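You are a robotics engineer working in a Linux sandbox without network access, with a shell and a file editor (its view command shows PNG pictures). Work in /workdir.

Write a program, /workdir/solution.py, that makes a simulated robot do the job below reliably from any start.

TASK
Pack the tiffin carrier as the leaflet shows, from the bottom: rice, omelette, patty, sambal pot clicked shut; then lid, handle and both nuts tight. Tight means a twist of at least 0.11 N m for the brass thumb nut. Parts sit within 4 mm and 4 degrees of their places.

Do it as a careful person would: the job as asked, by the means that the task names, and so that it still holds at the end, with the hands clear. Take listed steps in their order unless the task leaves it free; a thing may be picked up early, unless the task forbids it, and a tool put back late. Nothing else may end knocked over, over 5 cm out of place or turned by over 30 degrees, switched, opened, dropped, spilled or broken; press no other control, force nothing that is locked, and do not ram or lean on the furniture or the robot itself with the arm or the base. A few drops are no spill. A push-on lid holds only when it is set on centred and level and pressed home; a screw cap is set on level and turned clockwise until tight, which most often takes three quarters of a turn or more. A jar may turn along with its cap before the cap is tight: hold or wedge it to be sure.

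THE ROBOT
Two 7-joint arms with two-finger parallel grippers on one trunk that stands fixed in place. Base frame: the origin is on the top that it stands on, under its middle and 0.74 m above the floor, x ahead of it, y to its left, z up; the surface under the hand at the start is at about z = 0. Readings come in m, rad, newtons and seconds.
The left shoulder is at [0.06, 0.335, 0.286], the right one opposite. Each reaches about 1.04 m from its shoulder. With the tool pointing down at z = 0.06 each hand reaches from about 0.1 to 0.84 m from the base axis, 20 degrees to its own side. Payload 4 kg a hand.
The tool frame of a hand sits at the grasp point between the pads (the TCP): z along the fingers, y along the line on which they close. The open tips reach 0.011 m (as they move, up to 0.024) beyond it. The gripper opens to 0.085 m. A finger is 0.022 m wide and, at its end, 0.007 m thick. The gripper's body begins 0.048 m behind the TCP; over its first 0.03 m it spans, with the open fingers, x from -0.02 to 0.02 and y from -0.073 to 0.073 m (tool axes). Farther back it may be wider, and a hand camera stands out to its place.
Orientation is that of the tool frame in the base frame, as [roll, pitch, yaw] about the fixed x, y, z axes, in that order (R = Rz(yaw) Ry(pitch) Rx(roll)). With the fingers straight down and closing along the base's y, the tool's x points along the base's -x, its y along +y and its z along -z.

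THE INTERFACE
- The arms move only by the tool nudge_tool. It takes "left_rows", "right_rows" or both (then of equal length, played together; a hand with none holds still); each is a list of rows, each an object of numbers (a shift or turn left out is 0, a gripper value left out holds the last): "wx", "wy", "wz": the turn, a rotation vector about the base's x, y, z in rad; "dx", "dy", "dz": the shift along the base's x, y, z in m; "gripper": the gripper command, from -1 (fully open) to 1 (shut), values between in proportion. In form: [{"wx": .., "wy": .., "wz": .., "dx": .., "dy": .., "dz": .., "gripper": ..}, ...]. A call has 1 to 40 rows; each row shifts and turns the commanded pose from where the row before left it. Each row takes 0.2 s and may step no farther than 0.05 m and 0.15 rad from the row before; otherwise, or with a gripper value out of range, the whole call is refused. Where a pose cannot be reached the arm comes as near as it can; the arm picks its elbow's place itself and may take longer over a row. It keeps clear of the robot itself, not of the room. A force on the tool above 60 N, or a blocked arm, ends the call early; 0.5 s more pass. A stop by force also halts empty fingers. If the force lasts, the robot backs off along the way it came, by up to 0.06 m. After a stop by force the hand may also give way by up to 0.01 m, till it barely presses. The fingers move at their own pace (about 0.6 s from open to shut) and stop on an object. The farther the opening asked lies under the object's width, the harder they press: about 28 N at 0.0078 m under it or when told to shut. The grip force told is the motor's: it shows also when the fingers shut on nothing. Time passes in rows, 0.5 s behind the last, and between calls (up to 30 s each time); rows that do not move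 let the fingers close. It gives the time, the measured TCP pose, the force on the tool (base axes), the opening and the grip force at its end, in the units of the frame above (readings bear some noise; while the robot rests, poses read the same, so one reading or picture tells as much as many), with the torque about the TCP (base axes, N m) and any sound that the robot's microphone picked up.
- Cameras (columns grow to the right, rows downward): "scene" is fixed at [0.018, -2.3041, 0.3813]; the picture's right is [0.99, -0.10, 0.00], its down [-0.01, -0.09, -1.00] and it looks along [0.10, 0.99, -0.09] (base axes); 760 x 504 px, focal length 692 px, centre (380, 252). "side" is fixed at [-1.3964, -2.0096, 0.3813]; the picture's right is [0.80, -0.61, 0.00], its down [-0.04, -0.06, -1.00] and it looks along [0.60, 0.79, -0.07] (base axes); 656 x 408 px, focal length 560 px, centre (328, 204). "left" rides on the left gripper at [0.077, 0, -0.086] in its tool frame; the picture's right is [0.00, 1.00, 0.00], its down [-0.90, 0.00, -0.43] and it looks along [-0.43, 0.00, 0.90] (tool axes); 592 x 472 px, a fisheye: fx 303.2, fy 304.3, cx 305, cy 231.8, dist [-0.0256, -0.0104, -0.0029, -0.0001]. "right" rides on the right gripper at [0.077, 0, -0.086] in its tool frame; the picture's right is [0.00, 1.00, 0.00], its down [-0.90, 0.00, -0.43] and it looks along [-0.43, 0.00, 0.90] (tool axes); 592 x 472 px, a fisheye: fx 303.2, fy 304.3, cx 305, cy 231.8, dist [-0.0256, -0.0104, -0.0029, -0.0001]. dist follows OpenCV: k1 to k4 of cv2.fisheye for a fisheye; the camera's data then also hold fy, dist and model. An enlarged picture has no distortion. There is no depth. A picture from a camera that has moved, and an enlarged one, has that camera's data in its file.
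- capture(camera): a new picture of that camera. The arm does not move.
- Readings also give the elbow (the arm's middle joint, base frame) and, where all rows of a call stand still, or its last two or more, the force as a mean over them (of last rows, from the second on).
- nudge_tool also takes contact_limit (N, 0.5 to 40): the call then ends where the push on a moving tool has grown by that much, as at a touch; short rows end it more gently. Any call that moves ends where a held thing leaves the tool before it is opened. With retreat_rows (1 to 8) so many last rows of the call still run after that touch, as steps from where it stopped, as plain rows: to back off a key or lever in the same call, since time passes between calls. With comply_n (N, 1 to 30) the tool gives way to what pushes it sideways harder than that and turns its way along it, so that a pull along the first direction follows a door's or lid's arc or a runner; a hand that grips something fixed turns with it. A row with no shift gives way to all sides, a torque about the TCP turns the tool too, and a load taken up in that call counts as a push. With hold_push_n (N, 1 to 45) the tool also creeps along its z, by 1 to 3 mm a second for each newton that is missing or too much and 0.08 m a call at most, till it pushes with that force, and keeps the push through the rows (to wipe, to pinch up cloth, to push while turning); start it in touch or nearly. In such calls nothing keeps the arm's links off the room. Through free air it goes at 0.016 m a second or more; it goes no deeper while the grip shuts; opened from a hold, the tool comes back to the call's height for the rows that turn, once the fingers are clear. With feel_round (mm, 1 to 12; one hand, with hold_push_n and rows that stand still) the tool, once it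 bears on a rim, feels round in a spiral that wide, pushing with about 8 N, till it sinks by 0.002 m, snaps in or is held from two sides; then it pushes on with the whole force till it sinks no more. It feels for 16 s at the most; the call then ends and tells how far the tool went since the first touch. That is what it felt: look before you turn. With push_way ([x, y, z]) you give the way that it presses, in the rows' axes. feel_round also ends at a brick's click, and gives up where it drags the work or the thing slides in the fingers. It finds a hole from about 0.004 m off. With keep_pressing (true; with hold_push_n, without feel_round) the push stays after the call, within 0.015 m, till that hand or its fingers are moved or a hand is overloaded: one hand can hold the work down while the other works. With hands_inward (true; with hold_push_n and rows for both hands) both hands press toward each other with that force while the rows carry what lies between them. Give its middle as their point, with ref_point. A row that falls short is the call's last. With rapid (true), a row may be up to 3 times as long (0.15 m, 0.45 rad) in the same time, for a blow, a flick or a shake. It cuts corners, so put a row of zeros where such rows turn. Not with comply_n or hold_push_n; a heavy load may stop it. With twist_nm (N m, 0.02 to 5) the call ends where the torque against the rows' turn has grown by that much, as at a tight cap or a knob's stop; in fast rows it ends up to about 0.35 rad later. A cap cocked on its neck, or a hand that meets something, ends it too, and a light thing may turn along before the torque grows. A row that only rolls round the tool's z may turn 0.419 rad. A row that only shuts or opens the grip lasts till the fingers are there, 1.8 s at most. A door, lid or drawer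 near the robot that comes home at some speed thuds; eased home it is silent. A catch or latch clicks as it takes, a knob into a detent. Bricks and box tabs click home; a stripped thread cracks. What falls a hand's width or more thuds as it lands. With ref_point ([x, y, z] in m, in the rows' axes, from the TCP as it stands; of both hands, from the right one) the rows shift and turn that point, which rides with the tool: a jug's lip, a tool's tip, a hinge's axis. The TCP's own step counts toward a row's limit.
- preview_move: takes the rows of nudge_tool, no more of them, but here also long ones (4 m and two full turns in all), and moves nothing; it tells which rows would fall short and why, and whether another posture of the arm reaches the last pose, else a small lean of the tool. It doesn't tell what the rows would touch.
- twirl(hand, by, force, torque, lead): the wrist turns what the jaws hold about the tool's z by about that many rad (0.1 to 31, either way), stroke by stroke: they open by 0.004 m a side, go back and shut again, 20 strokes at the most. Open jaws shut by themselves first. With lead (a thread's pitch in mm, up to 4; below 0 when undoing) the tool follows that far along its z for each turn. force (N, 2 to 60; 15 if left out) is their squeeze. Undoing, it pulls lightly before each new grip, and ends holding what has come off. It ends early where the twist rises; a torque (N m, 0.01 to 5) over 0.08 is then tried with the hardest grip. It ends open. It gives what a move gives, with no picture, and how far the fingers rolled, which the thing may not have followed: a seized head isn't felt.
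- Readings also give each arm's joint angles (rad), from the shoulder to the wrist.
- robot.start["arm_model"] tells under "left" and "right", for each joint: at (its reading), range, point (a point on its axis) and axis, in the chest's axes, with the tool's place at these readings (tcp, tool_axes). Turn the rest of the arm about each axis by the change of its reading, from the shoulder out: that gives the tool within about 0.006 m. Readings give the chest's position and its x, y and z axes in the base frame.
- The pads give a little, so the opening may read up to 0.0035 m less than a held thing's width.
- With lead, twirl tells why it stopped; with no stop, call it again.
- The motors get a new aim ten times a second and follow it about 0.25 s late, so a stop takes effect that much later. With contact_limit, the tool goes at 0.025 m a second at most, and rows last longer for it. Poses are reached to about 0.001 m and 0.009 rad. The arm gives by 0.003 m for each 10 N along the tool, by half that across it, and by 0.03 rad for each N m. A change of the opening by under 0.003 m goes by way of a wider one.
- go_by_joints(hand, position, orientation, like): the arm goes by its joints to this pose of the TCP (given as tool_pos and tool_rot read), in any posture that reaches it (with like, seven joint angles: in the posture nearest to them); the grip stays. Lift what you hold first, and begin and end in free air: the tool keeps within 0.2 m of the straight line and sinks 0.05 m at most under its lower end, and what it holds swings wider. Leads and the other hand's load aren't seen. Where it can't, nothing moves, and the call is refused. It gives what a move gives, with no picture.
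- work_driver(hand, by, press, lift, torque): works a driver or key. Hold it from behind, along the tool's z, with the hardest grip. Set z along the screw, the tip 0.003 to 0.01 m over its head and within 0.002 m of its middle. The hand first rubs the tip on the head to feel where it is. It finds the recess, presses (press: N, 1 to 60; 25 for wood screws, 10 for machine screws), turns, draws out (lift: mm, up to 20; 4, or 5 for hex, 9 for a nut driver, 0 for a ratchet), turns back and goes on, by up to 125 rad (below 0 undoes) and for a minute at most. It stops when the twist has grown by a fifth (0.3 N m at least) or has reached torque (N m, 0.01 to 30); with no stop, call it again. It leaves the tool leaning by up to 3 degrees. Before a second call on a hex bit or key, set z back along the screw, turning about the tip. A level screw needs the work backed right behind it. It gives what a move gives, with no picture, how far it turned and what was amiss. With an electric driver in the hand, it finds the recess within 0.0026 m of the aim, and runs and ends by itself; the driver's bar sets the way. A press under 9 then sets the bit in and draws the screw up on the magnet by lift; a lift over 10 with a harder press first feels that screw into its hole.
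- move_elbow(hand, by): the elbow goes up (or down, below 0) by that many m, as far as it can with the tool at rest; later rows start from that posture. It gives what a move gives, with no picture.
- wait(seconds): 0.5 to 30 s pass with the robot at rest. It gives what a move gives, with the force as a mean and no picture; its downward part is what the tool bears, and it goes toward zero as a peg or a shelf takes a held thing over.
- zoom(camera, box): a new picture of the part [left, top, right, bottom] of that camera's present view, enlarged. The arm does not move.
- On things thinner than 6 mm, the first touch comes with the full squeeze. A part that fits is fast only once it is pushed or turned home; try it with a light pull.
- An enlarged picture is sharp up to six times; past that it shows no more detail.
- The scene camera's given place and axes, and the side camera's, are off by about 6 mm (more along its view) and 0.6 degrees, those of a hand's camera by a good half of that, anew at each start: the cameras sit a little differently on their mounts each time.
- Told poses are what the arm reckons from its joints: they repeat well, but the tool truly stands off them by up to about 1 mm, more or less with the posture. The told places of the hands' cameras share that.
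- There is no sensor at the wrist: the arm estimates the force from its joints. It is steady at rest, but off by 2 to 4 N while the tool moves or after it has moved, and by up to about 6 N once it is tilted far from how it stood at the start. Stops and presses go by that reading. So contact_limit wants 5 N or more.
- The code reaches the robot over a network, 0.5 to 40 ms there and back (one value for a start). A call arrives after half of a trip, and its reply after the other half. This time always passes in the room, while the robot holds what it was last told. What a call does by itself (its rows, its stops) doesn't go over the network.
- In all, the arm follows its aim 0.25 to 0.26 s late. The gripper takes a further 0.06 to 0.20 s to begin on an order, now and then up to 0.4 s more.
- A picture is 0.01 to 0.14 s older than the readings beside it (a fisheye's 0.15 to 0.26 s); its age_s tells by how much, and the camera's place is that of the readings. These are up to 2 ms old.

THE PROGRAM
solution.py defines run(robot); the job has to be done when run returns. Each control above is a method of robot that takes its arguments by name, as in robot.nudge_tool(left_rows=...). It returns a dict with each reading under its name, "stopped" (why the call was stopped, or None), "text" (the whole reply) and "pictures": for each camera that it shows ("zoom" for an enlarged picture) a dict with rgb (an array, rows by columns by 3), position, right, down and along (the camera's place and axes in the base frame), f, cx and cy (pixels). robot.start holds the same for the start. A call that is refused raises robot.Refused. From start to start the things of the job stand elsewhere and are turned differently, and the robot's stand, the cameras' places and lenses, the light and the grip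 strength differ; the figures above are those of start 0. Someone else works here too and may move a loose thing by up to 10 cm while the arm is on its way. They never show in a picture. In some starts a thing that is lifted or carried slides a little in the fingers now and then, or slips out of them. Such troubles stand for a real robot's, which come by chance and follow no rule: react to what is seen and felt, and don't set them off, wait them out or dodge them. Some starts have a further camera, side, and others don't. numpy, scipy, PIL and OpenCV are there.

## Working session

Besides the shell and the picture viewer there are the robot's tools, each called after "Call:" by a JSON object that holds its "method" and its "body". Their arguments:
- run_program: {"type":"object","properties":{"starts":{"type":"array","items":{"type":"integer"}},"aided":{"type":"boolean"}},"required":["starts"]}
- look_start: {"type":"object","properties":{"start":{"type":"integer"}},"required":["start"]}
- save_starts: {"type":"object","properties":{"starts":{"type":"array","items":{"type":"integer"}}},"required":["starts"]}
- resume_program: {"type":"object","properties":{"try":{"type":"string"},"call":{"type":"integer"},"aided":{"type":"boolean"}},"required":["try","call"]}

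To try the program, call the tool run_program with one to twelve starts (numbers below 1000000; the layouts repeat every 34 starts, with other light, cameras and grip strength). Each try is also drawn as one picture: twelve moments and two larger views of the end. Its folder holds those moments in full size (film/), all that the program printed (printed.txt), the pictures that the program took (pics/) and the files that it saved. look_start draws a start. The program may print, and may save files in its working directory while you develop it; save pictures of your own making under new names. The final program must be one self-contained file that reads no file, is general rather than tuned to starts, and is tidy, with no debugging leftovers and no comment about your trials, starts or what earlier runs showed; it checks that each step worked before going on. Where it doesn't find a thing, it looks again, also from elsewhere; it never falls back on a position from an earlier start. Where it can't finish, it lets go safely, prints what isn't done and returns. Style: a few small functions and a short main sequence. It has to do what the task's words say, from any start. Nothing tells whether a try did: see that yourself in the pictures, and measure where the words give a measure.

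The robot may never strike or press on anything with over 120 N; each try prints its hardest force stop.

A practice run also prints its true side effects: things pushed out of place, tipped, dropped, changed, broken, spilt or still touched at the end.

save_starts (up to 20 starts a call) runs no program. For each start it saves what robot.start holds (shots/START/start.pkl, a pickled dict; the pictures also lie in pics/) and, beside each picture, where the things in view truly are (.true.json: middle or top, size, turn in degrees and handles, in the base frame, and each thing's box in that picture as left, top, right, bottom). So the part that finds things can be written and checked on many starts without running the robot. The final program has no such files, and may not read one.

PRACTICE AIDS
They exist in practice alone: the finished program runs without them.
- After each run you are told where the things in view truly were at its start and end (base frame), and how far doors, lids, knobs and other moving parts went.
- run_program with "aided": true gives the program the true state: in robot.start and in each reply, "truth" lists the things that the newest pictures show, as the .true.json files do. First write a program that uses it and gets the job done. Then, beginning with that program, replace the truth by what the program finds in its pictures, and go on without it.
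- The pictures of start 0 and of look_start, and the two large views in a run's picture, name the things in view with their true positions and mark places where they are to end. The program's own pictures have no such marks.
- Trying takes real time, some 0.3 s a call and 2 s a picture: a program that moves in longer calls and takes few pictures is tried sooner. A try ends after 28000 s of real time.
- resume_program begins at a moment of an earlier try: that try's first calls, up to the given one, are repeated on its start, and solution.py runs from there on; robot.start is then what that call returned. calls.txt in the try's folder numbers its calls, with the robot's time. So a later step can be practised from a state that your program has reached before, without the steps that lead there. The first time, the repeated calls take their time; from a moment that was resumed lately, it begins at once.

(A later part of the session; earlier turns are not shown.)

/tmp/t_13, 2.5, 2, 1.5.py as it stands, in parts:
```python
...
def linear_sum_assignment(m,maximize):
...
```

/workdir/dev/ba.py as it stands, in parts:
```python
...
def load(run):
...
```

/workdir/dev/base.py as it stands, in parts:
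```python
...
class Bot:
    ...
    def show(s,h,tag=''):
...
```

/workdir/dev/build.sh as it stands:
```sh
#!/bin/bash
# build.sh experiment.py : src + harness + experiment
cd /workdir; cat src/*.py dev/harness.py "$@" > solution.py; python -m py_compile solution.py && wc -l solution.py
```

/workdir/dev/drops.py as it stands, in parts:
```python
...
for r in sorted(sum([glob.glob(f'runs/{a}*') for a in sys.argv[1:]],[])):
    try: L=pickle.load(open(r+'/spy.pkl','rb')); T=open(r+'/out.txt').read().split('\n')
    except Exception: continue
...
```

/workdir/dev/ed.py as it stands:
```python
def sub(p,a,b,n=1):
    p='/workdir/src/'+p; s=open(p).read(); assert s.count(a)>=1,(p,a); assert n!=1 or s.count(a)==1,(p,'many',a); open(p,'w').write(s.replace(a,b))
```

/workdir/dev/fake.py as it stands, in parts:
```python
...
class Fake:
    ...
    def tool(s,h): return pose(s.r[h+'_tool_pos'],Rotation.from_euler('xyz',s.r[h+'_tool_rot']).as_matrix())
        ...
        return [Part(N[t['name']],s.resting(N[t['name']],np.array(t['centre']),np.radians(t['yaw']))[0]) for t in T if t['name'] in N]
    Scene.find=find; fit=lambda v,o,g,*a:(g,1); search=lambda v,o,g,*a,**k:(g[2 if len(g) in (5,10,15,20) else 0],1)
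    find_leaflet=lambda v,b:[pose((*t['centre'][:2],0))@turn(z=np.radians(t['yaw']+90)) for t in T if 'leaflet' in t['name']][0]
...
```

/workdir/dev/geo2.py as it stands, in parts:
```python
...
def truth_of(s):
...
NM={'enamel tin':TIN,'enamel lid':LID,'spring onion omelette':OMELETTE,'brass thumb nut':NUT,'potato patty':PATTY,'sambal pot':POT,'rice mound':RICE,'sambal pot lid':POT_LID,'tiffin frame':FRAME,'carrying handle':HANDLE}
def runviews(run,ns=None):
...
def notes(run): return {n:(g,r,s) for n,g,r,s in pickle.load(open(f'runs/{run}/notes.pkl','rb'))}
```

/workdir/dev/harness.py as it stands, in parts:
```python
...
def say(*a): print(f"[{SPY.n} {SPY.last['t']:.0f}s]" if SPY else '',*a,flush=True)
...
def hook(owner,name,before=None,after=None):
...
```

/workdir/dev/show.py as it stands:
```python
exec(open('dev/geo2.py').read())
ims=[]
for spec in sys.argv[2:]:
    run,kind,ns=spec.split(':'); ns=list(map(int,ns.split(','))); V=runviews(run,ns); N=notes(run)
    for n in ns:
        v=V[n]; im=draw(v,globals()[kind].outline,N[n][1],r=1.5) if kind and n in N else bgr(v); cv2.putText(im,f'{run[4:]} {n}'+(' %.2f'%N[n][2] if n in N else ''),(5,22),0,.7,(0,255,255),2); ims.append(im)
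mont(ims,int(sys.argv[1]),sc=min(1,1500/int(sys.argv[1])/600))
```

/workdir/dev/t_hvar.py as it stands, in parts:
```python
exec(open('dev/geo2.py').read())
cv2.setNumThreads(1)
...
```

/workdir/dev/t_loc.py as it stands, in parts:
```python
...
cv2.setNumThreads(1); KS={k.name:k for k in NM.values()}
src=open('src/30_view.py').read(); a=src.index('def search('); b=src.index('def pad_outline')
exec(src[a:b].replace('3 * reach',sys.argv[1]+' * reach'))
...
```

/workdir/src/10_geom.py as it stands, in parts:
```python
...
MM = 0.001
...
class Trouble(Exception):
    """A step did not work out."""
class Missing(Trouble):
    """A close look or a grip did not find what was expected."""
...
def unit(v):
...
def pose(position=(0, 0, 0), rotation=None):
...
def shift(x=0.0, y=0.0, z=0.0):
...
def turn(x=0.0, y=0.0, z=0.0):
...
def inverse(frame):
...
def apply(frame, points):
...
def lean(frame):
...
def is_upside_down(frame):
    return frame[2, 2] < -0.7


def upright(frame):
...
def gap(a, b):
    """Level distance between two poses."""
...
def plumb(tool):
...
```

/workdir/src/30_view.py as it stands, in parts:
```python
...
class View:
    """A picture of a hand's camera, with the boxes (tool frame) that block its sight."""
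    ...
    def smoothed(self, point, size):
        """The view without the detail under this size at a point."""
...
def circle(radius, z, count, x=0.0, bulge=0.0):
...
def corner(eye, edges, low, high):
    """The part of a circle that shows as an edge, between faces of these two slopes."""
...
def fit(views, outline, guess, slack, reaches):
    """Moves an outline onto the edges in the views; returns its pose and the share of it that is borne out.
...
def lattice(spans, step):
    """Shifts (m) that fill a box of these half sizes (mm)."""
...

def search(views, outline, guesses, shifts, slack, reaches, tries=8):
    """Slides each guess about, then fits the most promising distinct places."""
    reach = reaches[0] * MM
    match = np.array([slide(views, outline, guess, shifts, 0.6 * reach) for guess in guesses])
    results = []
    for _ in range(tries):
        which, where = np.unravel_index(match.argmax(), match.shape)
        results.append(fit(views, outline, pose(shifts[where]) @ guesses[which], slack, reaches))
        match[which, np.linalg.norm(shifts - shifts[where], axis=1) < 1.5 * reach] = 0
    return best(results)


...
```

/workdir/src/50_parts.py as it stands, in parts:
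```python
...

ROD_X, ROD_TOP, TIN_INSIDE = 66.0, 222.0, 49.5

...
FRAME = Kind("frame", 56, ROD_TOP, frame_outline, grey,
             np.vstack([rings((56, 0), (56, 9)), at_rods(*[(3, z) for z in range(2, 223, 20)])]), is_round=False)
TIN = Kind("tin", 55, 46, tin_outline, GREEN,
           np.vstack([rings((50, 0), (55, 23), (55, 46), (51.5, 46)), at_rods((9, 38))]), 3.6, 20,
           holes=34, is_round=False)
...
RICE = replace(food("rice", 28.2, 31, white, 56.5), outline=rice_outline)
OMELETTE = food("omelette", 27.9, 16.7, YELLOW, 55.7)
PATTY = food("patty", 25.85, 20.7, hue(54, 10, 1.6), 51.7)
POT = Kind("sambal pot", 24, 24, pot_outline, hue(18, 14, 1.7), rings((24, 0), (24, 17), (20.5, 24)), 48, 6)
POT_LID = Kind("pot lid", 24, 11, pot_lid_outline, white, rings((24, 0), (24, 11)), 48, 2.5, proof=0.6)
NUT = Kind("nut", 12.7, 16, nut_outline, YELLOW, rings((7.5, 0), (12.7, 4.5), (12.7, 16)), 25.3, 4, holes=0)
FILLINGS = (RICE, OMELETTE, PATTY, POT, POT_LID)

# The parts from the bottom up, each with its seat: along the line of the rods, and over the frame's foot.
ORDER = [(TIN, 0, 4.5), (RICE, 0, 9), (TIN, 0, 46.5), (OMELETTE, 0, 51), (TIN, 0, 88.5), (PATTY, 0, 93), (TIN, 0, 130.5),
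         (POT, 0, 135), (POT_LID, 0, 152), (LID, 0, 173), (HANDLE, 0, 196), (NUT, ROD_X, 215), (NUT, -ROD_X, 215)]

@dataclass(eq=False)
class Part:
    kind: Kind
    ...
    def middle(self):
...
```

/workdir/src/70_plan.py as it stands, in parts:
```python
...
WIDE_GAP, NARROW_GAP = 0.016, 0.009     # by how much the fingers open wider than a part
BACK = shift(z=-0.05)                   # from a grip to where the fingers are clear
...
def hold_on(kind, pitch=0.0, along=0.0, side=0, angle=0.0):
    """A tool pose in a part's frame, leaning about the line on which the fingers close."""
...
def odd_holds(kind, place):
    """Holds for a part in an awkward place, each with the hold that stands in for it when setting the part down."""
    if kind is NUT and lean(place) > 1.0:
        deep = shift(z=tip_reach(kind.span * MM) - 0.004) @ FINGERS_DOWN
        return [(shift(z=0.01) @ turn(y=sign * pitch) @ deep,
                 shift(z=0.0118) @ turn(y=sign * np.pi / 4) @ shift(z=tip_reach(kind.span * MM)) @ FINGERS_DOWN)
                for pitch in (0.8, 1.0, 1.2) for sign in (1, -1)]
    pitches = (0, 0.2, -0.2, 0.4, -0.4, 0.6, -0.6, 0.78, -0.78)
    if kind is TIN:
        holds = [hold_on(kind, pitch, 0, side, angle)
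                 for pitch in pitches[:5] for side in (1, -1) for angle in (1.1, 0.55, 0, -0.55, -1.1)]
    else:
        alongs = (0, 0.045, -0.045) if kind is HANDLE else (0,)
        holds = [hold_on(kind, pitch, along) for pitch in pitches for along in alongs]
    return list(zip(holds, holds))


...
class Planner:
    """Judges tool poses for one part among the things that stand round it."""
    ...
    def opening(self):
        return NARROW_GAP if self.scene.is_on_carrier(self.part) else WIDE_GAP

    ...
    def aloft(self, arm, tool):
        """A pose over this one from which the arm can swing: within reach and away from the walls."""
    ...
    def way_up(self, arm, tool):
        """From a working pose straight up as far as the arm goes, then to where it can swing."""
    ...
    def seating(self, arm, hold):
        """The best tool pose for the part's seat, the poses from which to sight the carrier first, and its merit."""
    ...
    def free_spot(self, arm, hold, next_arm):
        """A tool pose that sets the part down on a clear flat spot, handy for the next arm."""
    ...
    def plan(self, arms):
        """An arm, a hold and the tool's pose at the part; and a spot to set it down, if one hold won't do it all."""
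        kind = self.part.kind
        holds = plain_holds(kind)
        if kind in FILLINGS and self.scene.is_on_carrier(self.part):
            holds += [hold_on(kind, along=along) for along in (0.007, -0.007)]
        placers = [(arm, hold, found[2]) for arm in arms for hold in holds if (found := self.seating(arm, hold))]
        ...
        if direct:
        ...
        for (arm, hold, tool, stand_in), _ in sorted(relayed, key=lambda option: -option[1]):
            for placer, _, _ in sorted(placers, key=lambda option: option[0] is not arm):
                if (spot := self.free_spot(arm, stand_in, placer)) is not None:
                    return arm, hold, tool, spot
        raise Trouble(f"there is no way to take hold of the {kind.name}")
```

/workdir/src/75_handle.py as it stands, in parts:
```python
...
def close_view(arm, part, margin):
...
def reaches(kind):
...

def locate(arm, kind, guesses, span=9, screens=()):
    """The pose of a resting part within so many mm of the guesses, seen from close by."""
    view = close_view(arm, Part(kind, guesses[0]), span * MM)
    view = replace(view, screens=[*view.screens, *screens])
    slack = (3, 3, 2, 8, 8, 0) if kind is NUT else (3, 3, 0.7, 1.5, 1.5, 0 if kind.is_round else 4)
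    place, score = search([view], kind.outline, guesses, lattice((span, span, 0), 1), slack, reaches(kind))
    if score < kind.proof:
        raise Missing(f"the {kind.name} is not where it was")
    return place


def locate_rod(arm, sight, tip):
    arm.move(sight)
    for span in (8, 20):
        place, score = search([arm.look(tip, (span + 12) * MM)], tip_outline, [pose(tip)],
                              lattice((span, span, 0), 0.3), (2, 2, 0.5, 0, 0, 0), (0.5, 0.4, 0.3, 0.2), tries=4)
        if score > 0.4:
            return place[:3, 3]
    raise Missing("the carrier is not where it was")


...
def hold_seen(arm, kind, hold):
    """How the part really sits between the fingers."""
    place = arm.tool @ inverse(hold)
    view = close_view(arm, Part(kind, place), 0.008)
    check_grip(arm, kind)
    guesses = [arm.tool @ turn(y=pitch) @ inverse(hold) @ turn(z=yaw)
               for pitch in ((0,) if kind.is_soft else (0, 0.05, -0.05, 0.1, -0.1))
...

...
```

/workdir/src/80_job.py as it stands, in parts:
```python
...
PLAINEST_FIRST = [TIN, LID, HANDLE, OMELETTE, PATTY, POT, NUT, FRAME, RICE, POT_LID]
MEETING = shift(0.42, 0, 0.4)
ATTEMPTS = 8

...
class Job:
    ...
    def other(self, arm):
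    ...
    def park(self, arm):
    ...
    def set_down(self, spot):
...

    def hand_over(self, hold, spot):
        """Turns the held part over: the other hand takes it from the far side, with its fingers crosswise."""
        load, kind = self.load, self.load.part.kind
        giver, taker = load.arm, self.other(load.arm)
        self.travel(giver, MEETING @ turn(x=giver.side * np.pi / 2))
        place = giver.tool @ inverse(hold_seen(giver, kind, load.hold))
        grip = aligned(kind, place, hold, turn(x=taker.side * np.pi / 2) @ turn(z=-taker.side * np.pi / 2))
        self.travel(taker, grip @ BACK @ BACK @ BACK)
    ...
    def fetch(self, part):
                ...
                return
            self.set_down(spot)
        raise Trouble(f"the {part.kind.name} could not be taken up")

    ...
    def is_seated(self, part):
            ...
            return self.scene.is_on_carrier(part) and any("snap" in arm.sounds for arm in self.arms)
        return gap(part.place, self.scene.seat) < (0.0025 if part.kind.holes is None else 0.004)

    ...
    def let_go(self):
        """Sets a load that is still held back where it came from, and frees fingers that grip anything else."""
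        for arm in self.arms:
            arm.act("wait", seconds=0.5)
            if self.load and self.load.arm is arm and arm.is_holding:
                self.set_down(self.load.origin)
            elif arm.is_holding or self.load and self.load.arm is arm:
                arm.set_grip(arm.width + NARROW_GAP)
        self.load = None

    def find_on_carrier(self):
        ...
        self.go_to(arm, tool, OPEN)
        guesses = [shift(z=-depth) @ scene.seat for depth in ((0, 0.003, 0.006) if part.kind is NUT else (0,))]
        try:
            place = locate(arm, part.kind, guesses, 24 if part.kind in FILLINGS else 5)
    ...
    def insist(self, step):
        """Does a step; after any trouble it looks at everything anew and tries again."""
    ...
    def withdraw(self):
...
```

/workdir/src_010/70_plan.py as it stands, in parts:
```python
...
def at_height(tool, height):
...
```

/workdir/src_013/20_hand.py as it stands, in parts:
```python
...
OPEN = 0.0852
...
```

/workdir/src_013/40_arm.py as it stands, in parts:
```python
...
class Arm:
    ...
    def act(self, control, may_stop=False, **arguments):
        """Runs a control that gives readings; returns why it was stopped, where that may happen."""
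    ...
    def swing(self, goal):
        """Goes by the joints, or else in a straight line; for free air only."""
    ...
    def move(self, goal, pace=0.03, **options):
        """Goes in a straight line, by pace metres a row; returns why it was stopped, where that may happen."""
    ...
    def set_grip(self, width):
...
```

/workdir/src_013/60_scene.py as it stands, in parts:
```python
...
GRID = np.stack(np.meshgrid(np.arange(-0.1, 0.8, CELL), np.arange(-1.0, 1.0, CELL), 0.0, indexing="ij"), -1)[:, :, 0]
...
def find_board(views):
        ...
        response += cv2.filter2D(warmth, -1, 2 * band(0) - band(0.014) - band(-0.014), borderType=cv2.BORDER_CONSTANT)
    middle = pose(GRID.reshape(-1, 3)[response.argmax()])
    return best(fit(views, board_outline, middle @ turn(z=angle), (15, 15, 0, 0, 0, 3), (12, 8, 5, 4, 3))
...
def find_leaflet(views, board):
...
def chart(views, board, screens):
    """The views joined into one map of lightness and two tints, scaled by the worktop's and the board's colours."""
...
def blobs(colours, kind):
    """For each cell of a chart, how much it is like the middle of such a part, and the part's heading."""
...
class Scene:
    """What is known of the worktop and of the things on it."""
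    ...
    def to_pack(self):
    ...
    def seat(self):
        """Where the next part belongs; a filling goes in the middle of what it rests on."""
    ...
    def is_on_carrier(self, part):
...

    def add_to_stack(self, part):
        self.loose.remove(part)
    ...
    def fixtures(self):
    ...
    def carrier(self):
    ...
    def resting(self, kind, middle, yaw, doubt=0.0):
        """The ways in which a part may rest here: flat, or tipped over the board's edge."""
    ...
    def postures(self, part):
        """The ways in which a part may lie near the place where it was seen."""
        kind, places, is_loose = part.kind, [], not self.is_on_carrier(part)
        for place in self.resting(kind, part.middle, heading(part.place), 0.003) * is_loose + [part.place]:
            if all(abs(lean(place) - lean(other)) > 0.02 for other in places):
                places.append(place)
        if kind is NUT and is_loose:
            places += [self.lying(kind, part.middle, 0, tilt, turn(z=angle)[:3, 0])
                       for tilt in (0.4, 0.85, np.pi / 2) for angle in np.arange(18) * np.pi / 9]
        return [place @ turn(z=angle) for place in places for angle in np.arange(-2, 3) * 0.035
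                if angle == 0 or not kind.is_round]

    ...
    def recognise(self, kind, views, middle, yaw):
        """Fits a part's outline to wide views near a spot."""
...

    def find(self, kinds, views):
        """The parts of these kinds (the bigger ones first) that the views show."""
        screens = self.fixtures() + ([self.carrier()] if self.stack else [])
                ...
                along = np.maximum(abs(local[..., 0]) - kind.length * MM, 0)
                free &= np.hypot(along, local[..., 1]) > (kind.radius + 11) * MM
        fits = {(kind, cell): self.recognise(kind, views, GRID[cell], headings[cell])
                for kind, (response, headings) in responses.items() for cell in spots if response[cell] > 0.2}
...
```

```bash
cd /workdir; cat > /tmp/e.py <<'E'
exec(open('dev/ed.py').read())
sub('50_parts.py','''FILLINGS = (RICE, OMELETTE, PATTY, POT, POT_LID)
''','''FILLINGS = (RICE, OMELETTE, PATTY, POT, POT_LID)
TWO_FACED = (RICE, POT, POT_LID, NUT)       # small parts whose underside differs from their top
''')
sub('50_parts.py','''@dataclass(eq=False)
class Part:''','''def either_way_up(kind, places):
    return places + [place @ kind.flip for place in places if kind in TWO_FACED and lean(place) < 0.3]


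def down_the_thread(place):
    """The heights at which a nut may be, from just set on to tight."""
    return [shift(z=-depth) @ place for depth in (0, 0.003, 0.006)]


@dataclass(eq=False)
class Part:''')
sub('60_scene.py','''        return [place @ turn(z=angle) for place in places for angle in np.arange(-2, 3) * 0.035
                if angle == 0 or not kind.is_round]''','''        return [place @ turn(z=angle) for place in either_way_up(kind, places) for angle in np.arange(-2, 3) * 0.035
                if angle == 0 or not kind.is_round]''')
sub('75_handle.py','''    place, score = search([view], kind.outline, guesses, lattice((span, span, 0), 1), slack, reaches(kind))
''','''    groups = [[guess for guess in guesses if is_upside_down(guess) == way] for way in (False, True)]
    found = [search([view], kind.outline, group, lattice((span, span, 0), 1), slack, reaches(kind))
             for group in groups if group]
    place, score = found[-1] if found[-1][1] > min(found[0][1] + 0.05, 0.65) else found[0]
''')
sub('70_plan.py','''    return list(zip(holds, holds))
''','''    return [(kind.flip @ hold if is_upside_down(place) else hold, hold) for hold in holds]


def is_for_handover(hold):
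    """Whether the fingers come straight from a part's underside."""
    return hold[2, 2] > 0.99
''')
sub('70_plan.py','''            for placer, _, _ in sorted(placers, key=lambda option: option[0] is not arm):
                if (spot := self.free_spot(arm, stand_in, placer)) is not None:
''','''            setter = arms[arm is arms[0]] if is_for_handover(hold) else arm
            for placer, _, _ in sorted(placers, key=lambda option: option[0] is not setter):
                if (spot := self.free_spot(setter, stand_in, placer)) is not None:
''')
sub('80_job.py','''    def hand_over(self, hold, spot):''','''    def hand_over(self, spot):''')
sub('80_job.py','''        giver, taker = load.arm, self.other(load.arm)
''','''        giver, taker, hold = load.arm, self.other(load.arm), hold_on(kind)
''')
sub('80_job.py','''                return
            self.set_down(spot)''','''                return
            if is_for_handover(hold):
                self.hand_over(spot)
            self.set_down(spot)''')
sub('80_job.py','''        place = arm.tool @ inverse(hold)
        arm.move(arm.tool @ BACK, 0.015)
        nut.place = locate(arm, NUT, [place])
        if nut.place[2, 3] > self.scene.seat[2, 3] - 0.0035:''','''        start = at_height(plumb(arm.tool) @ inverse(hold), self.scene.seat[2, 3])
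        arm.move(arm.tool @ BACK, 0.015)
        nut.place = locate(arm, NUT, down_the_thread(start))
        if nut.place[2, 3] > start[2, 3] - 0.003:''')
sub('80_job.py','''        return gap(part.place, self.scene.seat) < (0.0025 if part.kind.holes is None else 0.004)''','''        tolerance = 0.0025 if part.kind.holes is None else 0.004
        return gap(part.place, self.scene.seat) < tolerance and not is_upside_down(part.place)''')
sub('80_job.py','''        guesses = [shift(z=-depth) @ scene.seat for depth in ((0, 0.003, 0.006) if part.kind is NUT else (0,))]
''','''        guesses = down_the_thread(scene.seat) if part.kind is NUT else either_way_up(part.kind, [scene.seat])
''')
sub('80_job.py','''        """Sets a load that is still held back where it came from, and frees fingers that grip anything else."""
        for arm in self.arms:
            arm.act("wait", seconds=0.5)
            if self.load and self.load.arm is arm and arm.is_holding:
                self.set_down(self.load.origin)
            elif arm.is_holding or self.load and self.load.arm is arm:
                arm.set_grip(arm.width + NARROW_GAP)
        self.load = None
''','''        """Frees fingers that grip anything but the load, and sets a load that is still held back on the worktop."""
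        for arm in self.arms:
            arm.act("wait", seconds=0.5)
            is_carrier = self.load is not None and self.load.arm is arm
            if arm.is_holding != is_carrier:
                arm.set_grip(arm.width + NARROW_GAP)
                self.load = None if is_carrier else self.load
        if self.load:
            self.set_down(self.load.origin)
''')
E
python /tmp/e.py; cat > /tmp/t.py <<'E'
exec(open('dev/geo2.py').read())
import re
# survey of flipped parts
for run,s in(('015_start2',2),('015_start17',17)):
    V=runviews(run); ns=sorted(V)[-8:]; views=[V[n] for n in ns]; T={}
    for v in views:
        for t in v.t:
            if t['name'] in NM: T[(t['name'],round(t['centre'][0],2),round(t['centre'][1],2))]=t
    for vs in(views[:4],views):
        _,B=truth_of(s); sc=Scene(B); sc.leaflet=find_leaflet(vs,B); kinds=sorted(sc.to_pack+[FRAME],key=PLAINEST_FIRST.index)
        parts=sc.find(kinds,vs); o=[]
        for p in parts:
            c=[t for t in T.values() if NM[t['name']] is p.kind]; t=min(c,key=lambda t:np.linalg.norm(t['centre'][:2]-p.middle[:2]))
            if t['tilt']>25 or np.linalg.norm(t['centre'][:2]-p.middle[:2])>.005: o.append('%s tilt %d err %.1f'%(p.kind.name,t['tilt'],np.linalg.norm(t['centre'][:2]-p.middle[:2])*1e3))
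        print(run,len(vs),len(parts),o,[k.name for k in set(kinds) if kinds.count(k)!=sum(p.kind is k for p in parts)])
# nut heights after tightening
for r in sorted(glob.glob('runs/013_*')):
    T=open(r+'/out.txt').read().split('\n'); run=r[5:]; ns=[int(re.match(r'\[(\d+)',l)[1]) for i,l in enumerate(T) if 'locate nut' in l and 'twirl' in T[i-1]]
    V=runviews(run,ns); N=notes(run); o=[]
    for n in ns:
        g=upright(N[n][0]); 
        o.append([search([V[n]],nut_outline,down_the_thread(at_height(g,z)),lattice((9,9,0),1),(3,3,2,8,8,0),reaches(NUT))[0][2,3]*1e3 for z in(.223,.217)])
    if o: print(run,np.ravel(o))
E
python /tmp/t.py
```

```text
015_start2 4 13 ['sambal pot tilt 180 err 3.2', 'nut tilt 180 err 1.9', 'rice tilt 180 err 5.9', 'pot lid tilt 180 err 0.8'] ['omelette']
015_start2 8 13 ['sambal pot tilt 180 err 2.3', 'nut tilt 180 err 1.1', 'rice tilt 180 err 5.9', 'pot lid tilt 180 err 0.9'] ['omelette']
015_start17 4 14 ['omelette tilt 130 err 6.6', 'sambal pot tilt 180 err 4.0', 'nut tilt 180 err 2.7', 'pot lid tilt 180 err 0.7'] []
015_start17 8 14 ['omelette tilt 130 err 5.3', 'sambal pot tilt 180 err 0.3', 'nut tilt 180 err 2.3', 'pot lid tilt 180 err 0.9'] []
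013_start44 [217.38 217.38 217.08 217.08]
013_start46 [217.04 217.04 217.51 217.51]
013_start48 [217.51 217.51 217.36 217.36]
013_start50 [216.39 216.39 217.18 217.18]
013_start53 [217.15 217.15 216.66 216.66]
013_start54 [217.6  217.6  216.8  217.27 217.72 217.72]
013_start56 [217.48 217.48 217.37 217.37]
013_start57 [217.19 217.19 217.24 215.71]
013_start58 [216.89 216.89 216.72 216.72]
013_start62 [217.3  217.3  217.66 217.66]
```

```bash
cd /workdir; cat > /tmp/e.py <<'E'
exec(open('dev/ed.py').read())
sub('10_geom.py','''frame[2, 2] < -0.7''','''frame[2, 2] < 0''')
sub('50_parts.py','''ROD_X, ROD_TOP, TIN_INSIDE = 66.0, 222.0, 49.5''','''ROD_X, ROD_TOP, TIN_INSIDE, TIN_FLOOR = 66.0, 222.0, 49.5, 4.5''')
sub('50_parts.py','''TWO_FACED = (RICE, POT, POT_LID, NUT)       # small parts whose underside differs from their top
''','''SMALL = (*FILLINGS, NUT)
TWO_FACED = (RICE, POT, POT_LID, NUT)       # small parts whose underside differs from their top
''')
sub('50_parts.py',''' if kind in TWO_FACED and lean(place) < 0.3]''',''' if kind in TWO_FACED and lean(place) < 1]''')
sub('60_scene.py','''    def add_to_stack(self, part):''','''    def tin_round(self, part):
        """The loose tin that a part has fallen into, or None."""
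        tins = (tin for tin in self.loose if tin.kind is TIN and gap(tin.place, part.place) < 0.04)
        return next(tins, None) if part.kind in SMALL else None

    def is_hemmed_in(self, part):
        return self.is_on_carrier(part) or self.tin_round(part) is not None

    def add_to_stack(self, part):''')
sub('60_scene.py','''        kind, places, is_loose = part.kind, [], not self.is_on_carrier(part)
''','''        kind, places, is_loose = part.kind, [], not self.is_hemmed_in(part)
        if tin := self.tin_round(part):
            places.append(tin.place @ shift(*apply(inverse(tin.place), part.middle)[:2], TIN_FLOOR * MM))
''')
sub('60_scene.py','''        if kind is NUT and is_loose:''','''        if kind in SMALL and is_loose:''')
sub('60_scene.py','''    def find(self, kinds, views):
        """The parts of these kinds (the bigger ones first) that the views show."""''','''    def find(self, kinds, views, in_tins):
        """The parts of these kinds (the bigger ones first) that the views show, if need be inside the tins."""''')
sub('60_scene.py','''                free &= np.hypot(along, local[..., 1]) > (kind.radius + 11) * MM
''','''                distance = np.hypot(along, local[..., 1]) / MM
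                free &= (distance > kind.radius + 11) | (in_tins and kind is TIN) & (distance < 38) & small_only
''')
E
sed -n '/def find(self/,$p' src/60_scene.py
```

```text
    def find(self, kinds, views):
        """The parts of these kinds (the bigger ones first) that the views show."""
        screens = self.fixtures() + ([self.carrier()] if self.stack else [])
        colours = chart(views, self.board, screens)
        responses = {kind: blobs(colours, kind) for kind in set(kinds)}
        for miss in self.misses:
            if miss.kind in responses:
                responses[miss.kind][0][np.linalg.norm((GRID - miss.middle)[..., :2], axis=-1) < 0.02] -= 0.1
        free, spots = np.ones(GRID.shape[:2], bool), []
        for kind in kinds + [kind for kind in kinds if kind.likeness is white]:
            response, headings = responses[kind]
            cell = np.unravel_index((response * free).argmax(), free.shape)
            if response[cell] > 0.2:
                spots.append(cell)
                local = apply(inverse(pose(GRID[cell]) @ turn(z=headings[cell])), GRID)
                along = np.maximum(abs(local[..., 0]) - kind.length * MM, 0)
                free &= np.hypot(along, local[..., 1]) > (kind.radius + 11) * MM
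        fits = {(kind, cell): self.recognise(kind, views, GRID[cell], headings[cell])
                for kind, (response, headings) in responses.items() for cell in spots if response[cell] > 0.2}
        merits = np.array([[min(responses[kind][0][cell], 0.6) + fits[kind, cell][1] if (kind, cell) in fits else 0
                            for cell in spots] for kind in kinds])
        return [Part(kinds[row], fits[kinds[row], spots[column]][0])
                for row, column in zip(*linear_sum_assignment(merits, maximize=True)) if merits[row, column] > 0.5]
```

```bash
cd /workdir; python - <<'E'
s=open('/tmp/e.py').read()
s=s[:s.index("sub('60_scene.py','''    def find(self")]
open('/tmp/e.py','w').write(s)
E
cat >> /tmp/e.py <<'E'
p='/workdir/src/60_scene.py'; s=open(p).read(); s=s[:s.index('    def find(self, kinds, views):')]+'''    def candidates(self, kinds, responses):
        """Pairs of a kind and a cell of the chart where it may be; the part in turn may have fallen into a tin."""
        free, in_tins, cells = np.ones(GRID.shape[:2], bool), np.zeros(GRID.shape[:2], bool), []
        for kind in kinds + [kind for kind in kinds if kind.likeness is white]:
            response, headings = responses[kind]
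            cell = peak(response * free)
            if response[cell] > 0.2:
                cells.append(cell)
                local = apply(inverse(pose(GRID[cell]) @ turn(z=headings[cell])), GRID) / MM
                distance = np.hypot(np.maximum(abs(local[..., 0]) - kind.length, 0), local[..., 1])
                free &= distance > kind.radius + 11
                in_tins |= (distance < 38) & (kind is TIN)
        pairs = [(kind, cell) for kind in responses for cell in cells]
        pairs += [(kind, peak(responses[kind][0] * in_tins)) for kind in self.to_pack[:1] if kind in SMALL]
        return [(kind, cell) for kind, cell in pairs if responses[kind][0][cell] > 0.2]

    def find(self, kinds, views):
        """The parts of these kinds (the bigger ones first) that the views show."""
        colours = chart(views, self.board, self.fixtures() + ([self.carrier()] if self.stack else []))
        responses = {kind: blobs(colours, kind) for kind in set(kinds)}
        for miss in self.misses:
            if miss.kind in responses:
                responses[miss.kind][0][np.linalg.norm((GRID - miss.middle)[..., :2], axis=-1) < 0.02] -= 0.1
        fits = {(kind, cell): self.recognise(kind, views, GRID[cell], responses[kind][1][cell])
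                for kind, cell in self.candidates(kinds, responses)}
        cells = sorted({cell for _, cell in fits})
        merits = np.array([[min(responses[kind][0][cell], 0.6) + fits[kind, cell][1] if (kind, cell) in fits else 0
                            for cell in cells] for kind in kinds])
        return [Part(kinds[row], fits[kinds[row], cells[column]][0])
                for row, column in zip(*linear_sum_assignment(merits, maximize=True)) if merits[row, column] > 0.5]
'''
open(p,'w').write(s)
sub('30_view.py','''def search(views,''','''def peak(values):
    return np.unravel_index(values.argmax(), values.shape)


def search(views,''')
sub('30_view.py','''np.unravel_index(match.argmax(), match.shape)''','''peak(match)''')
sub('60_scene.py','''pose(GRID.reshape(-1, 3)[response.argmax()])''','''pose(GRID[peak(response)])''')
sub('70_plan.py','''    if kind is NUT and lean(place) > 1.0:''','''    if kind in SMALL and lean(place) > 1.0:''')
sub('70_plan.py','''NARROW_GAP if self.scene.is_on_carrier(self.part)''','''NARROW_GAP if self.scene.is_hemmed_in(self.part)''')
sub('70_plan.py','''        if kind in FILLINGS and self.scene.is_on_carrier(self.part):''','''        if kind in FILLINGS and self.scene.is_hemmed_in(self.part):''')
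p='/workdir/src/75_handle.py'; s=open(p).read(); a=s.index('def locate(arm'); b=s.index('def locate_rod'); s=s[:a]+'''def locate(arm, kind, guesses, span=9, screens=()):
    """The pose of a resting part within so many mm of the guesses; one that is not upright needs better proof."""
    view = close_view(arm, Part(kind, guesses[0]), span * MM)
    view = replace(view, screens=[*view.screens, *screens])

    def attempt(low, high, give):
        group = [guess for guess in guesses if low < guess[2, 2] <= high]
        slack = (3, 3, 2, 8, 8, 0) if give else (3, 3, 0.7, 1.5, 1.5, 0 if kind.is_round else 4)
        return search([view], kind.outline, group, lattice((span, span, 0), 1), slack, reaches(kind)) if group else (None, 0)

    found, overturned, tipped = attempt(0.93, 2, kind is NUT), attempt(-2, -0.93, kind is NUT), attempt(-0.93, 0.93, True)
    if overturned[1] > min(found[1] + 0.05, 0.65):
        found = overturned
    place, score = tipped if tipped[1] > found[1] + 0.08 else found
    if score < kind.proof:
        raise Missing(f"the {kind.name} is not where it was")
    return place


'''+s[b:]; open(p,'w').write(s)
E
python /tmp/e.py; cat > dev/t_post.py <<'E'
exec(open('dev/geo2.py').read())
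import re,time; cv2.setNumThreads(1); KS={k.name:k for k in NM.values()}
_search=search; LOG=[]
def search(*a,**k): r=_search(*a,**k); LOG.append(r[1]); return r
class A:
    def __init__(s,v): s.v=v
    def look(s,*a): return s.v
rows={}
for r in sorted(sum([glob.glob('runs/'+a+'*') for a in sys.argv[1:]],[])):
    run=r[5:]; T=open(r+'/out.txt').read().split('\n'); todo=[]; kind=None
    b=re.search(r'board \[(.*?)\] frame \[(.*?)\]',' '.join(T)); 
    if not b: continue
    x,y,a=map(float,b[1].split()); sc=Scene(shift(x*MM,y*MM)@turn(z=np.radians(a))); sc.frame=Part(FRAME,shift(5,5))
    for i,l in enumerate(T):
        m=re.match(r'\[(\d+) \d+s\]\s+(.*)',l)
        if not m: continue
        g=re.match(r'(?:PACK|FLIP) (.*)',m[2]); kind=g[1] if g else kind
        if re.match('locate|MISSING locate ',m[2]) and ' plan' in T[i-1] and KS[kind] in SMALL: todo.append((int(m[1]),KS[kind],m[2].startswith('MISS')))
    V=runviews(run,[t[0] for t in todo]); N=notes(run)
    for n,K,miss in todo:
        if n not in N or N[n][1][2,3]>.035: continue
        P=N[n][0] if miss else N[n][1]; part=Part(K,sc.resting(K,Part(K,P).middle+(.002,-.001,0),0)[0]); LOG.clear(); t0=time.time()
        try: Q=locate(A(V[n]),K,sc.postures(part)); tilt=np.degrees(np.arccos(np.clip(Q[2,2],-1,1)))
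        except Missing: tilt=-1
        old=np.degrees(lean(P)); rows.setdefault(K.name,[]).append(LOG[0]-LOG[-1])
        if (tilt<0)!=miss or (not miss and abs(tilt-old)>6) or old>25 or miss: print(run,n,K.name,'was','missing' if miss else '%.0f'%old,'now %.0f'%tilt,np.array(LOG),'%.1fs'%(time.time()-t0),flush=True)
for k,v in rows.items(): print(k,len(v),np.sort(v)[:12])
E
python dev/t_post.py 012 009_start9 010_start30 > /tmp/a.txt & python dev/t_post.py 013 015 > /tmp/b.txt; wait; cat /tmp/a.txt /tmp/b.txt
```

```text
010_start30 619 nut was 90 now 90 [0.49 0.42 0.67] 2.1s
010_start30 626 nut was 89 now 91 [0.58 0.52 0.74] 2.6s
012_start28 109 rice was 0 now 25 [0.52 0.45 0.75] 1.0s
012_start31 386 omelette was 0 now 17 [0.46 0.54] 0.5s
012_start33 556 nut was 55 now 55 [0.42 0.36 0.66] 2.6s
012_start33 561 nut was 50 now 47 [0.37 0.33 0.83] 1.9s
012_start5 826 nut was 88 now 92 [0.41 0.43 0.61] 3.0s
012_start5 831 nut was 89 now 90 [0.49 0.47 0.73] 3.0s
012_start9 812 nut was 90 now 90 [0.4  0.42 0.66] 4.3s
012_start9 818 nut was 89 now 91 [0.53 0.48 0.71] 4.3s
rice 37 [-0.22 -0.1  -0.04  0.05  0.05  0.06  0.07  0.08  0.08  0.11  0.12  0.14]
omelette 25 [-0.3  -0.08  0.31  0.41  0.43  0.43  0.43  0.43  0.44  0.44  0.45  0.45]
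patty 19 [-0.18 -0.15  0.12  0.16  0.38  0.38  0.41  0.45  0.5   0.5   0.5   0.51]
sambal pot 12 [0.25 0.33 0.38 0.42 0.46 0.47 0.48 0.48 0.48 0.49 0.49 0.49]
pot lid 19 [0.06 0.06 0.29 0.38 0.39 0.41 0.42 0.44 0.46 0.49 0.51 0.55]
nut 38 [-0.46 -0.26 -0.24 -0.24 -0.2  -0.18 -0.18 -0.17  0.16  0.18  0.18  0.19]
013_start41 121 rice was missing now 180 [0.13 0.87 0.54] 1.9s
013_start41 169 rice was 0 now 180 [0.43 0.8  0.7 ] 1.9s
013_start41 201 rice was 1 now 46 [0.36 0.36 0.64] 1.7s
013_start41 235 rice was 1 now 46 [0.36 0.36 0.66] 1.8s
013_start41 266 rice was 0 now 47 [0.36 0.36 0.66] 1.2s
013_start41 314 rice was 0 now 49 [0.37 0.36 0.63] 1.2s
013_start41 325 rice was 0 now 19 [0.35 0.37 0.73] 1.2s
013_start41 349 rice was missing now 48 [0.19 0.35 0.59] 1.2s
013_start41 391 rice was missing now 49 [0.22 0.19 0.42] 1.1s
013_start41 415 rice was 0 now 20 [0.34 0.36 0.76] 1.3s
013_start41 464 rice was missing now 48 [0.24 0.37 0.62] 1.2s
013_start44 79 rice was 0 now 25 [0.43 0.19 0.53] 1.7s
013_start53 149 rice was 0 now 23 [0.53 0.45 0.75] 1.0s
013_start54 143 rice was 0 now 24 [0.56 0.44 0.75] 1.3s
013_start54 623 pot lid was missing now 13 [0.71 0.42 0.57] 1.1s
013_start56 183 rice was 0 now 25 [0.48 0.49 0.79] 1.9s
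015_start17 28 rice was missing now -1 [0.18 0.11 0.21] 1.3s
rice 36 [-0.43 -0.41 -0.4  -0.38 -0.38 -0.3  -0.3  -0.3  -0.29 -0.28 -0.27 -0.22]
omelette 17 [0.06 0.08 0.32 0.35 0.43 0.43 0.44 0.44 0.45 0.45 0.46 0.46]
patty 20 [0.29 0.37 0.38 0.4  0.4  0.42 0.44 0.45 0.49 0.49 0.49 0.5 ]
sambal pot 16 [0.35 0.37 0.38 0.39 0.4  0.41 0.42 0.43 0.43 0.43 0.44 0.45]
pot lid 17 [0.   0.15 0.16 0.22 0.25 0.38 0.39 0.4  0.43 0.49 0.5  0.5 ]
nut 28 [0.13 0.14 0.14 0.17 0.19 0.19 0.19 0.19 0.19 0.2  0.2  0.2 ]
```

```bash
cd /workdir; for a in "012_start28 109" "012_start31 386" "013_start53 149" "013_start54 143" "013_start56 183" "013_start44 79" "013_start54 623"; do set -- $a; grep -A2 "^\[$2 " runs/$1/out.txt | cut -c1-150; done; python dev/show.py 4 012_start28:RICE:109 013_start53:RICE:149 013_start54:RICE:143 013_start56:RICE:183 013_start44:RICE:79 012_start31:OMELETTE:386 013_start54:POT_LID:623
```

```text
[109 168s]   locate rice 0.61 at [303.87 -53.37  18.06] tilt 0.3 | err [ 0.88 -1.44] foot 17 tilt 0 moved 0.3
[122 188s]   ! nudge_tool  stopped in row 3 (left hand): the held thing left the tool; the commanded pose is now the measured one
[122 188s]   squeeze w 54.0 g 3.5
[386 656s]   locate omelette 0.47 at [399.33 478.36   7.98] tilt 0.0 | err [-0.67 -0.64] foot 6 tilt 14 moved 4.3
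[393 665s]   squeeze w 56.0 g 4.2
[399 674s]   hold 0.32 [-0.87 -0.05 -0.31 -0.11  0.06 -0.11] at [373.04 115.57 303.83] tilt 0.2 | err [ 0.04 -0.4 ] foot 302 tilt 14 g 4.5
[149 227s]   locate rice 0.67 at [281.5    7.18  16.96] tilt 0.2 moved 0.2
[161 244s]   squeeze w 54.1 g 4.0
[167 250s]   hold 0.57 [ 0.26 -0.09 -0.82  0.   -0.   -0.  ] at [277.65   8.13 302.79] tilt 0.2 g 3.5
[143 235s]   locate rice 0.76 at [219.06  34.65  17.06] tilt 0.4 moved 0.1
[158 254s]   squeeze w 55.2 g 3.5
[165 261s]   hold 0.76 [ 0.82  0.05  0.09 -0.   -0.   -0.  ] at [215.82  38.11 304.41] tilt 0.1 g 3.6
[183 355s]   locate rice 0.66 at [340.04 239.05  16.96] tilt 0.1 moved 0.3
[188 364s]   ! nudge_tool  stopped in row 3 (left hand): the held thing left the tool; the commanded pose is now the measured one
[190 367s]   ! nudge_tool  stopped in row 3 (left hand): the held thing left the tool; the commanded pose is now the measured one
[79 138s]   locate rice 0.68 at [150.19 261.58  -0.15] tilt 0.2 moved 1.3
[90 153s]   squeeze w 54.9 g 3.4
[92 156s]  set down [120.3  -83.    25.71]
[623 976s]   MISSING locate 0.65 [ 476.88 -443.06    5.58]
Trouble: the pot lid is not where it was
[657 1034s] survey 5 board [330.86  12.18  -0.22] frame [216.53  37.37  82.87]
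```

View /workdir/dev/a.png

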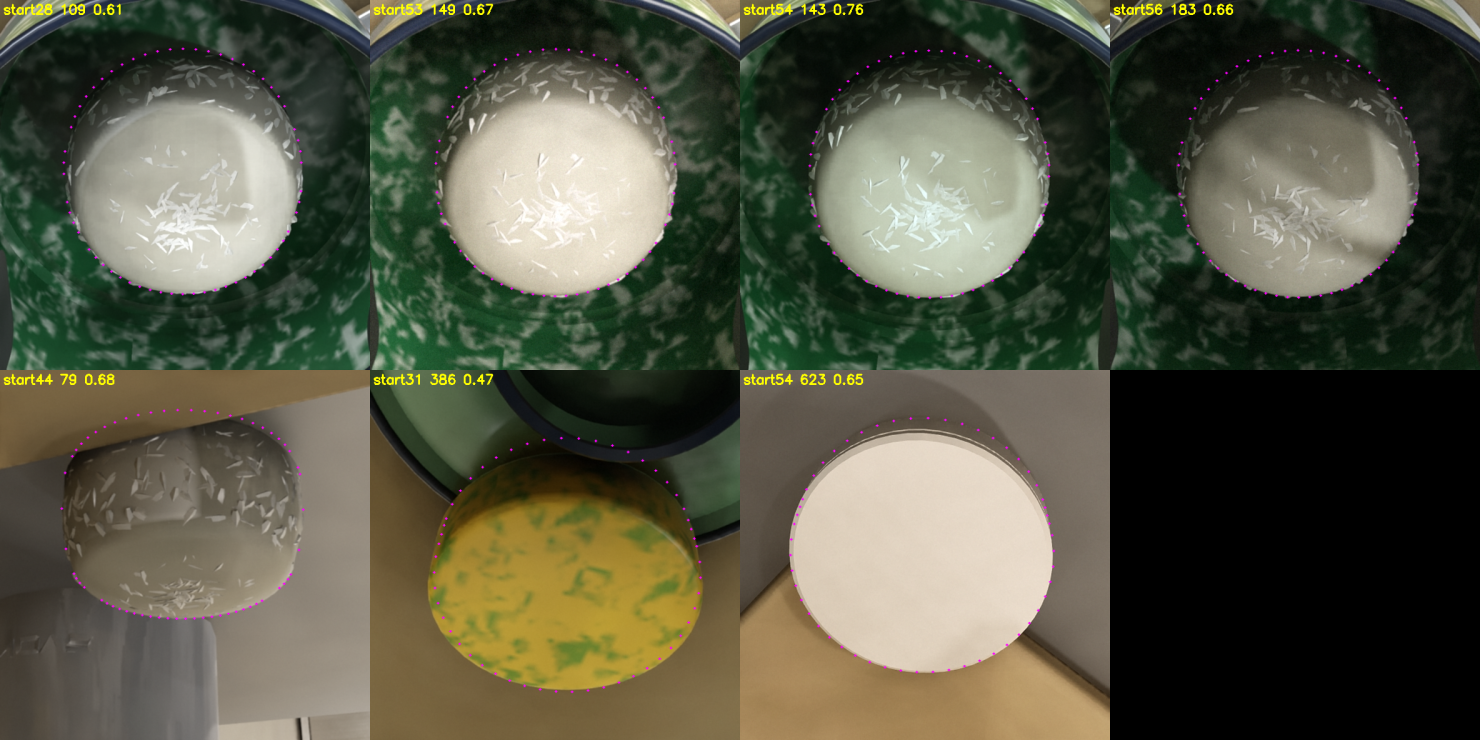

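```bash
cd /workdir; sed -i 's/tipped\[1\] > found\[1\] + 0.08/tipped[1] > found[1] + 0.12/' src/75_handle.py; cat > /tmp/t.py <<'E'
exec(open('dev/geo2.py').read())
def mk(r0,z0):
  def o(eye):
    profile = np.array([(r0, z0), (28.7, 3), (28.6, 11), (27, 20), (25.1, 25), (21.5, 28), (8, 30.5)])
    slopes = np.r_[-90, np.degrees(np.arctan2(-np.diff(profile[:, 0]), np.diff(profile[:, 1]))), 90]
    return np.vstack([corner(eye, circle(radius, z, 60, bulge=0.01*(z>0)), below, above) for (radius, z), below, above in zip(profile, slopes, slopes[1:])])
  return o
v=runviews('013_start44',[79])[79]; g,P,s=notes('013_start44')[79]; v=v.smoothed(P[:3,3],.0025)
for o in(mk(27,.5),mk(27.8,0)): print([round(search([v],o,[shift(*d)@P],lattice((9,9,0),1),(3,3,.7,1.5,1.5,0),reaches(RICE))[1],2) for d in((0,0),(.002,-.001),(.004,.003))])
T=open('runs/013_start44/out.txt').read().split('\n')[0]; print(T,P[:3,3])
B=[b for b in pickle.load(open('/tmp/bench2.pkl','rb')) if b[3]=='rice']
for o in(mk(27,.5),mk(27.8,0)):
    for w in('hold','table','carrier'):
        S=[fit([View(*b[4:8]).smoothed(np.array(b[9]['centre']),.0025)],o,shift(*(b[9]['centre']-Part(RICE,b[8]).middle))@b[8],(2,2,1,0,0,0),reaches(RICE))[1] for b in B if b[2]==w and b[9]['tilt']<3]; print(w,len(S),np.percentile(S,[0,10,50]))
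E
python /tmp/t.py
```

```text
[np.float64(0.68), np.float64(0.68), np.float64(0.68)]
[np.float64(0.66), np.float64(0.66), np.float64(0.66)]
[24 31s] survey 13 board [338.42 -87.39   0.21] frame [314.46 -73.38   0.85] [ 0.15  0.26 -0.  ]
hold 32 [0.63 0.67 0.76]
table 23 [0.5  0.51 0.69]
carrier 23 [0.56 0.62 0.69]
hold 32 [0.64 0.68 0.76]
table 23 [0.46 0.5  0.68]
carrier 23 [0.56 0.62 0.69]
```

```bash
cd /workdir; cat > dev/ex12.py <<'E'

ATTEMPTS=5
DROPPED=set(); RNG=None
def _drop(job):
    load=job.load; k=load.part.kind; stage=len(job.scene.stack)
    if stage in DROPPED: return
    DROPPED.add(stage)
    if RNG.random()>{TIN:.2,NUT:.5}.get(k,.75): return
    arm=load.arm; pl=Planner(job.scene,load.part); s=pl.seating(arm,load.hold)
    if s is None: return
    job.park(job.other(arm))
    for t in pl.way_up(arm,arm.tool): arm.move(t,.04)
    a=arm.tool; b=pl.way_up(arm,s[1][0])[1]; d=(b-a)[:3,3]; u=RNG.uniform(0,1)
    arm.swing(pl.aloft(arm,shift(*d*u)@a))
    v=unit(d)*RNG.uniform(0,.02); row=dict(dx=v[0],dy=v[1],wz=RNG.uniform(-.08,.08))
    arm.act('nudge_tool',may_stop=True,**{arm.hand+'_rows':[row]*2+[dict(row,gripper=max(-1,1-2*(arm.width+.012)/OPEN))]*3})
    say('DROP',k.name,'u %.2f'%u,arm.tool[:3,3]*1e3)
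    raise Trouble('dropped on purpose')
hook(Job,'carry_over',before=_drop)
def main(robot):
    global RNG
    RNG=np.random.default_rng(int(abs(robot.start['left_tool_pos'][0])*1e6+robot.start['pictures']['left']['rgb'].sum())%2**31)
    job=Job(robot); job.insist(job.calibrate); job.insist(job.survey); sc=job.scene
    while sc.to_pack:
        try: job.insist(job.pack_next)
        except Trouble:
            k,x,z=ORDER[len(sc.stack)]; print('Not done:',k.name)
            if k not in SMALL: break
            job.withdraw(); job.lookout=None; sc.mishaps,sc.misses=[],[]
            for _ in range(1+(k is POT)): k,x,z=ORDER[len(sc.stack)]; sc.stack.append(Part(k,shift(x*MM,0,z*MM)))
            if sc.to_pack: job.insist(job.survey)
    job.withdraw()
E
python dev/fake.py 0 7 10; python dev/t_find.py 2>&1 | tail -12 | cut -c1-200; dev/build.sh dev/ex12.py
```

```text
Trouble: the rice could not be taken up
Trouble: the rice could not be taken up
Trouble: the rice could not be taken up
Trouble: the rice could not be taken up
Trouble: the rice could not be taken up
Trouble: the rice could not be taken up
Trouble: the rice could not be taken up
Trouble: the rice could not be taken up
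Not done: rice, tin, omelette, tin, patty, tin, sambal pot, pot lid, lid, handle, nut, nut
0 1443 142
Trouble: the rice could not be taken up
Trouble: the rice could not be taken up
Trouble: the rice could not be taken up
Trouble: the rice could not be taken up
Trouble: the rice could not be taken up
Trouble: the rice could not be taken up
Trouble: the rice could not be taken up
Trouble: the rice could not be taken up
Not done: rice, tin, omelette, tin, patty, tin, sambal pot, pot lid, lid, handle, nut, nut
7 1317 133
Trouble: the rice could not be taken up
Trouble: the rice could not be taken up
Trouble: the rice could not be taken up
Trouble: the rice could not be taken up
Trouble: the rice could not be taken up
Trouble: the rice could not be taken up
Trouble: the rice could not be taken up
Trouble: the rice could not be taken up
Not done: rice, tin, omelette, tin, patty, tin, sambal pot, pot lid, lid, handle, nut, nut
10 1260 134
30 14 11.7 [('nut', [5.2, -3.7, 0.0, -89.9], 90)]
33 14 14.7 [('nut', [4.5, 0.4, 0.0, -46.0], 46)]
tin merit 0.81 1.25 margin [-0.08  0.07  0.23] err [0.96 0.2  0.24 0.24] [2.34 1.37 1.33 1.69]
lid merit 0.83 1.14 margin [-0.2   0.06  0.09] err [1.18 0.52 0.   0.27] [2.53 0.74 0.   1.28]
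handle merit 1.13 1.2 margin [1.13 1.15 1.17] err [1.09 0.48 0.68 0.13] [2.48 0.65 2.21 0.3 ]
omelette merit 1.27 1.4 margin [1.27 1.3  1.36] err [0.84 0.66 0.   0.04] [1.65 0.93 0.   4.22]
patty merit 1.19 1.32 margin [1.19 1.27 1.3 ] err [1.05 0.68 0.   0.05] [2.38 1.19 0.   3.05]
sambal pot merit 1.05 1.16 margin [1.05 1.12 1.14] err [0.62 0.24 0.   0.09] [1.66 0.35 0.   2.3 ]
nut merit 0.98 1.27 margin [0.98 0.99 1.04] err [1.17 0.07 0.   0.05] [ 5.18  3.94  0.   89.99]
frame merit 1.15 1.23 margin [1.15 1.16 1.2 ] err [0.92 0.1  0.32 0.23] [1.53 0.24 1.12 0.53]
rice merit 1.11 1.36 margin [0.15 0.23 0.3 ] err [0.79 0.62 0.   0.03] [2.06 0.76 0.   2.58]
pot lid merit 1.26 1.36 margin [0.23 0.25 0.3 ] err [0.78 0.44 0.   0.07] [2.25 2.16 0.   4.22]
1690 solution.py
<string>:1421: UserWarning: Gimbal lock detected. Setting third angle to zero since it is not possible to uniquely determine all angles.
<string>:403: UserWarning: Gimbal lock detected. Setting third angle to zero since it is not possible to uniquely determine all angles.
```

```bash
cd /workdir; cat > /tmp/e.py <<'E'
exec(open('dev/ed.py').read())
sub('80_job.py','''MEETING = shift(0.42, 0, 0.4)
''','''MEETING = shift(0.42, 0, 0.4) @ turn(y=-0.3)
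''')
sub('80_job.py','''hold, turn(x=taker.side * np.pi / 2) @ turn(z=''','''hold, MEETING @ turn(x=taker.side * np.pi / 2) @ turn(z=''')
E
python /tmp/e.py; sed -i 's/else 0\],1)$/else 0],1 if g[0][2,2]>.93 else .2)/' dev/fake.py; python dev/fake.py 0 7 10; dev/build.sh dev/ex12.py
```

```text
Trouble: the nut has seized above the handle
Trouble: the nut has seized above the handle
Trouble: the nut has seized above the handle
Trouble: the nut has seized above the handle
Trouble: the nut has seized above the handle
Trouble: the nut has seized above the handle
Trouble: the nut has seized above the handle
Trouble: the nut has seized above the handle
Not done: nut, nut
0 471 14
Trouble: the nut has seized above the handle
Trouble: the nut has seized above the handle
Trouble: the nut has seized above the handle
Trouble: the nut has seized above the handle
Trouble: the nut has seized above the handle
Trouble: the nut has seized above the handle
Trouble: the nut has seized above the handle
Trouble: the nut has seized above the handle
Not done: nut, nut
7 489 12
Trouble: the nut has seized above the handle
Trouble: the nut has seized above the handle
Trouble: the nut has seized above the handle
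Trouble: the nut has seized above the handle
Trouble: the nut has seized above the handle
Trouble: the nut has seized above the handle
Trouble: the nut has seized above the handle
Trouble: the nut has seized above the handle
Not done: nut, nut
10 501 12
1690 solution.py
```

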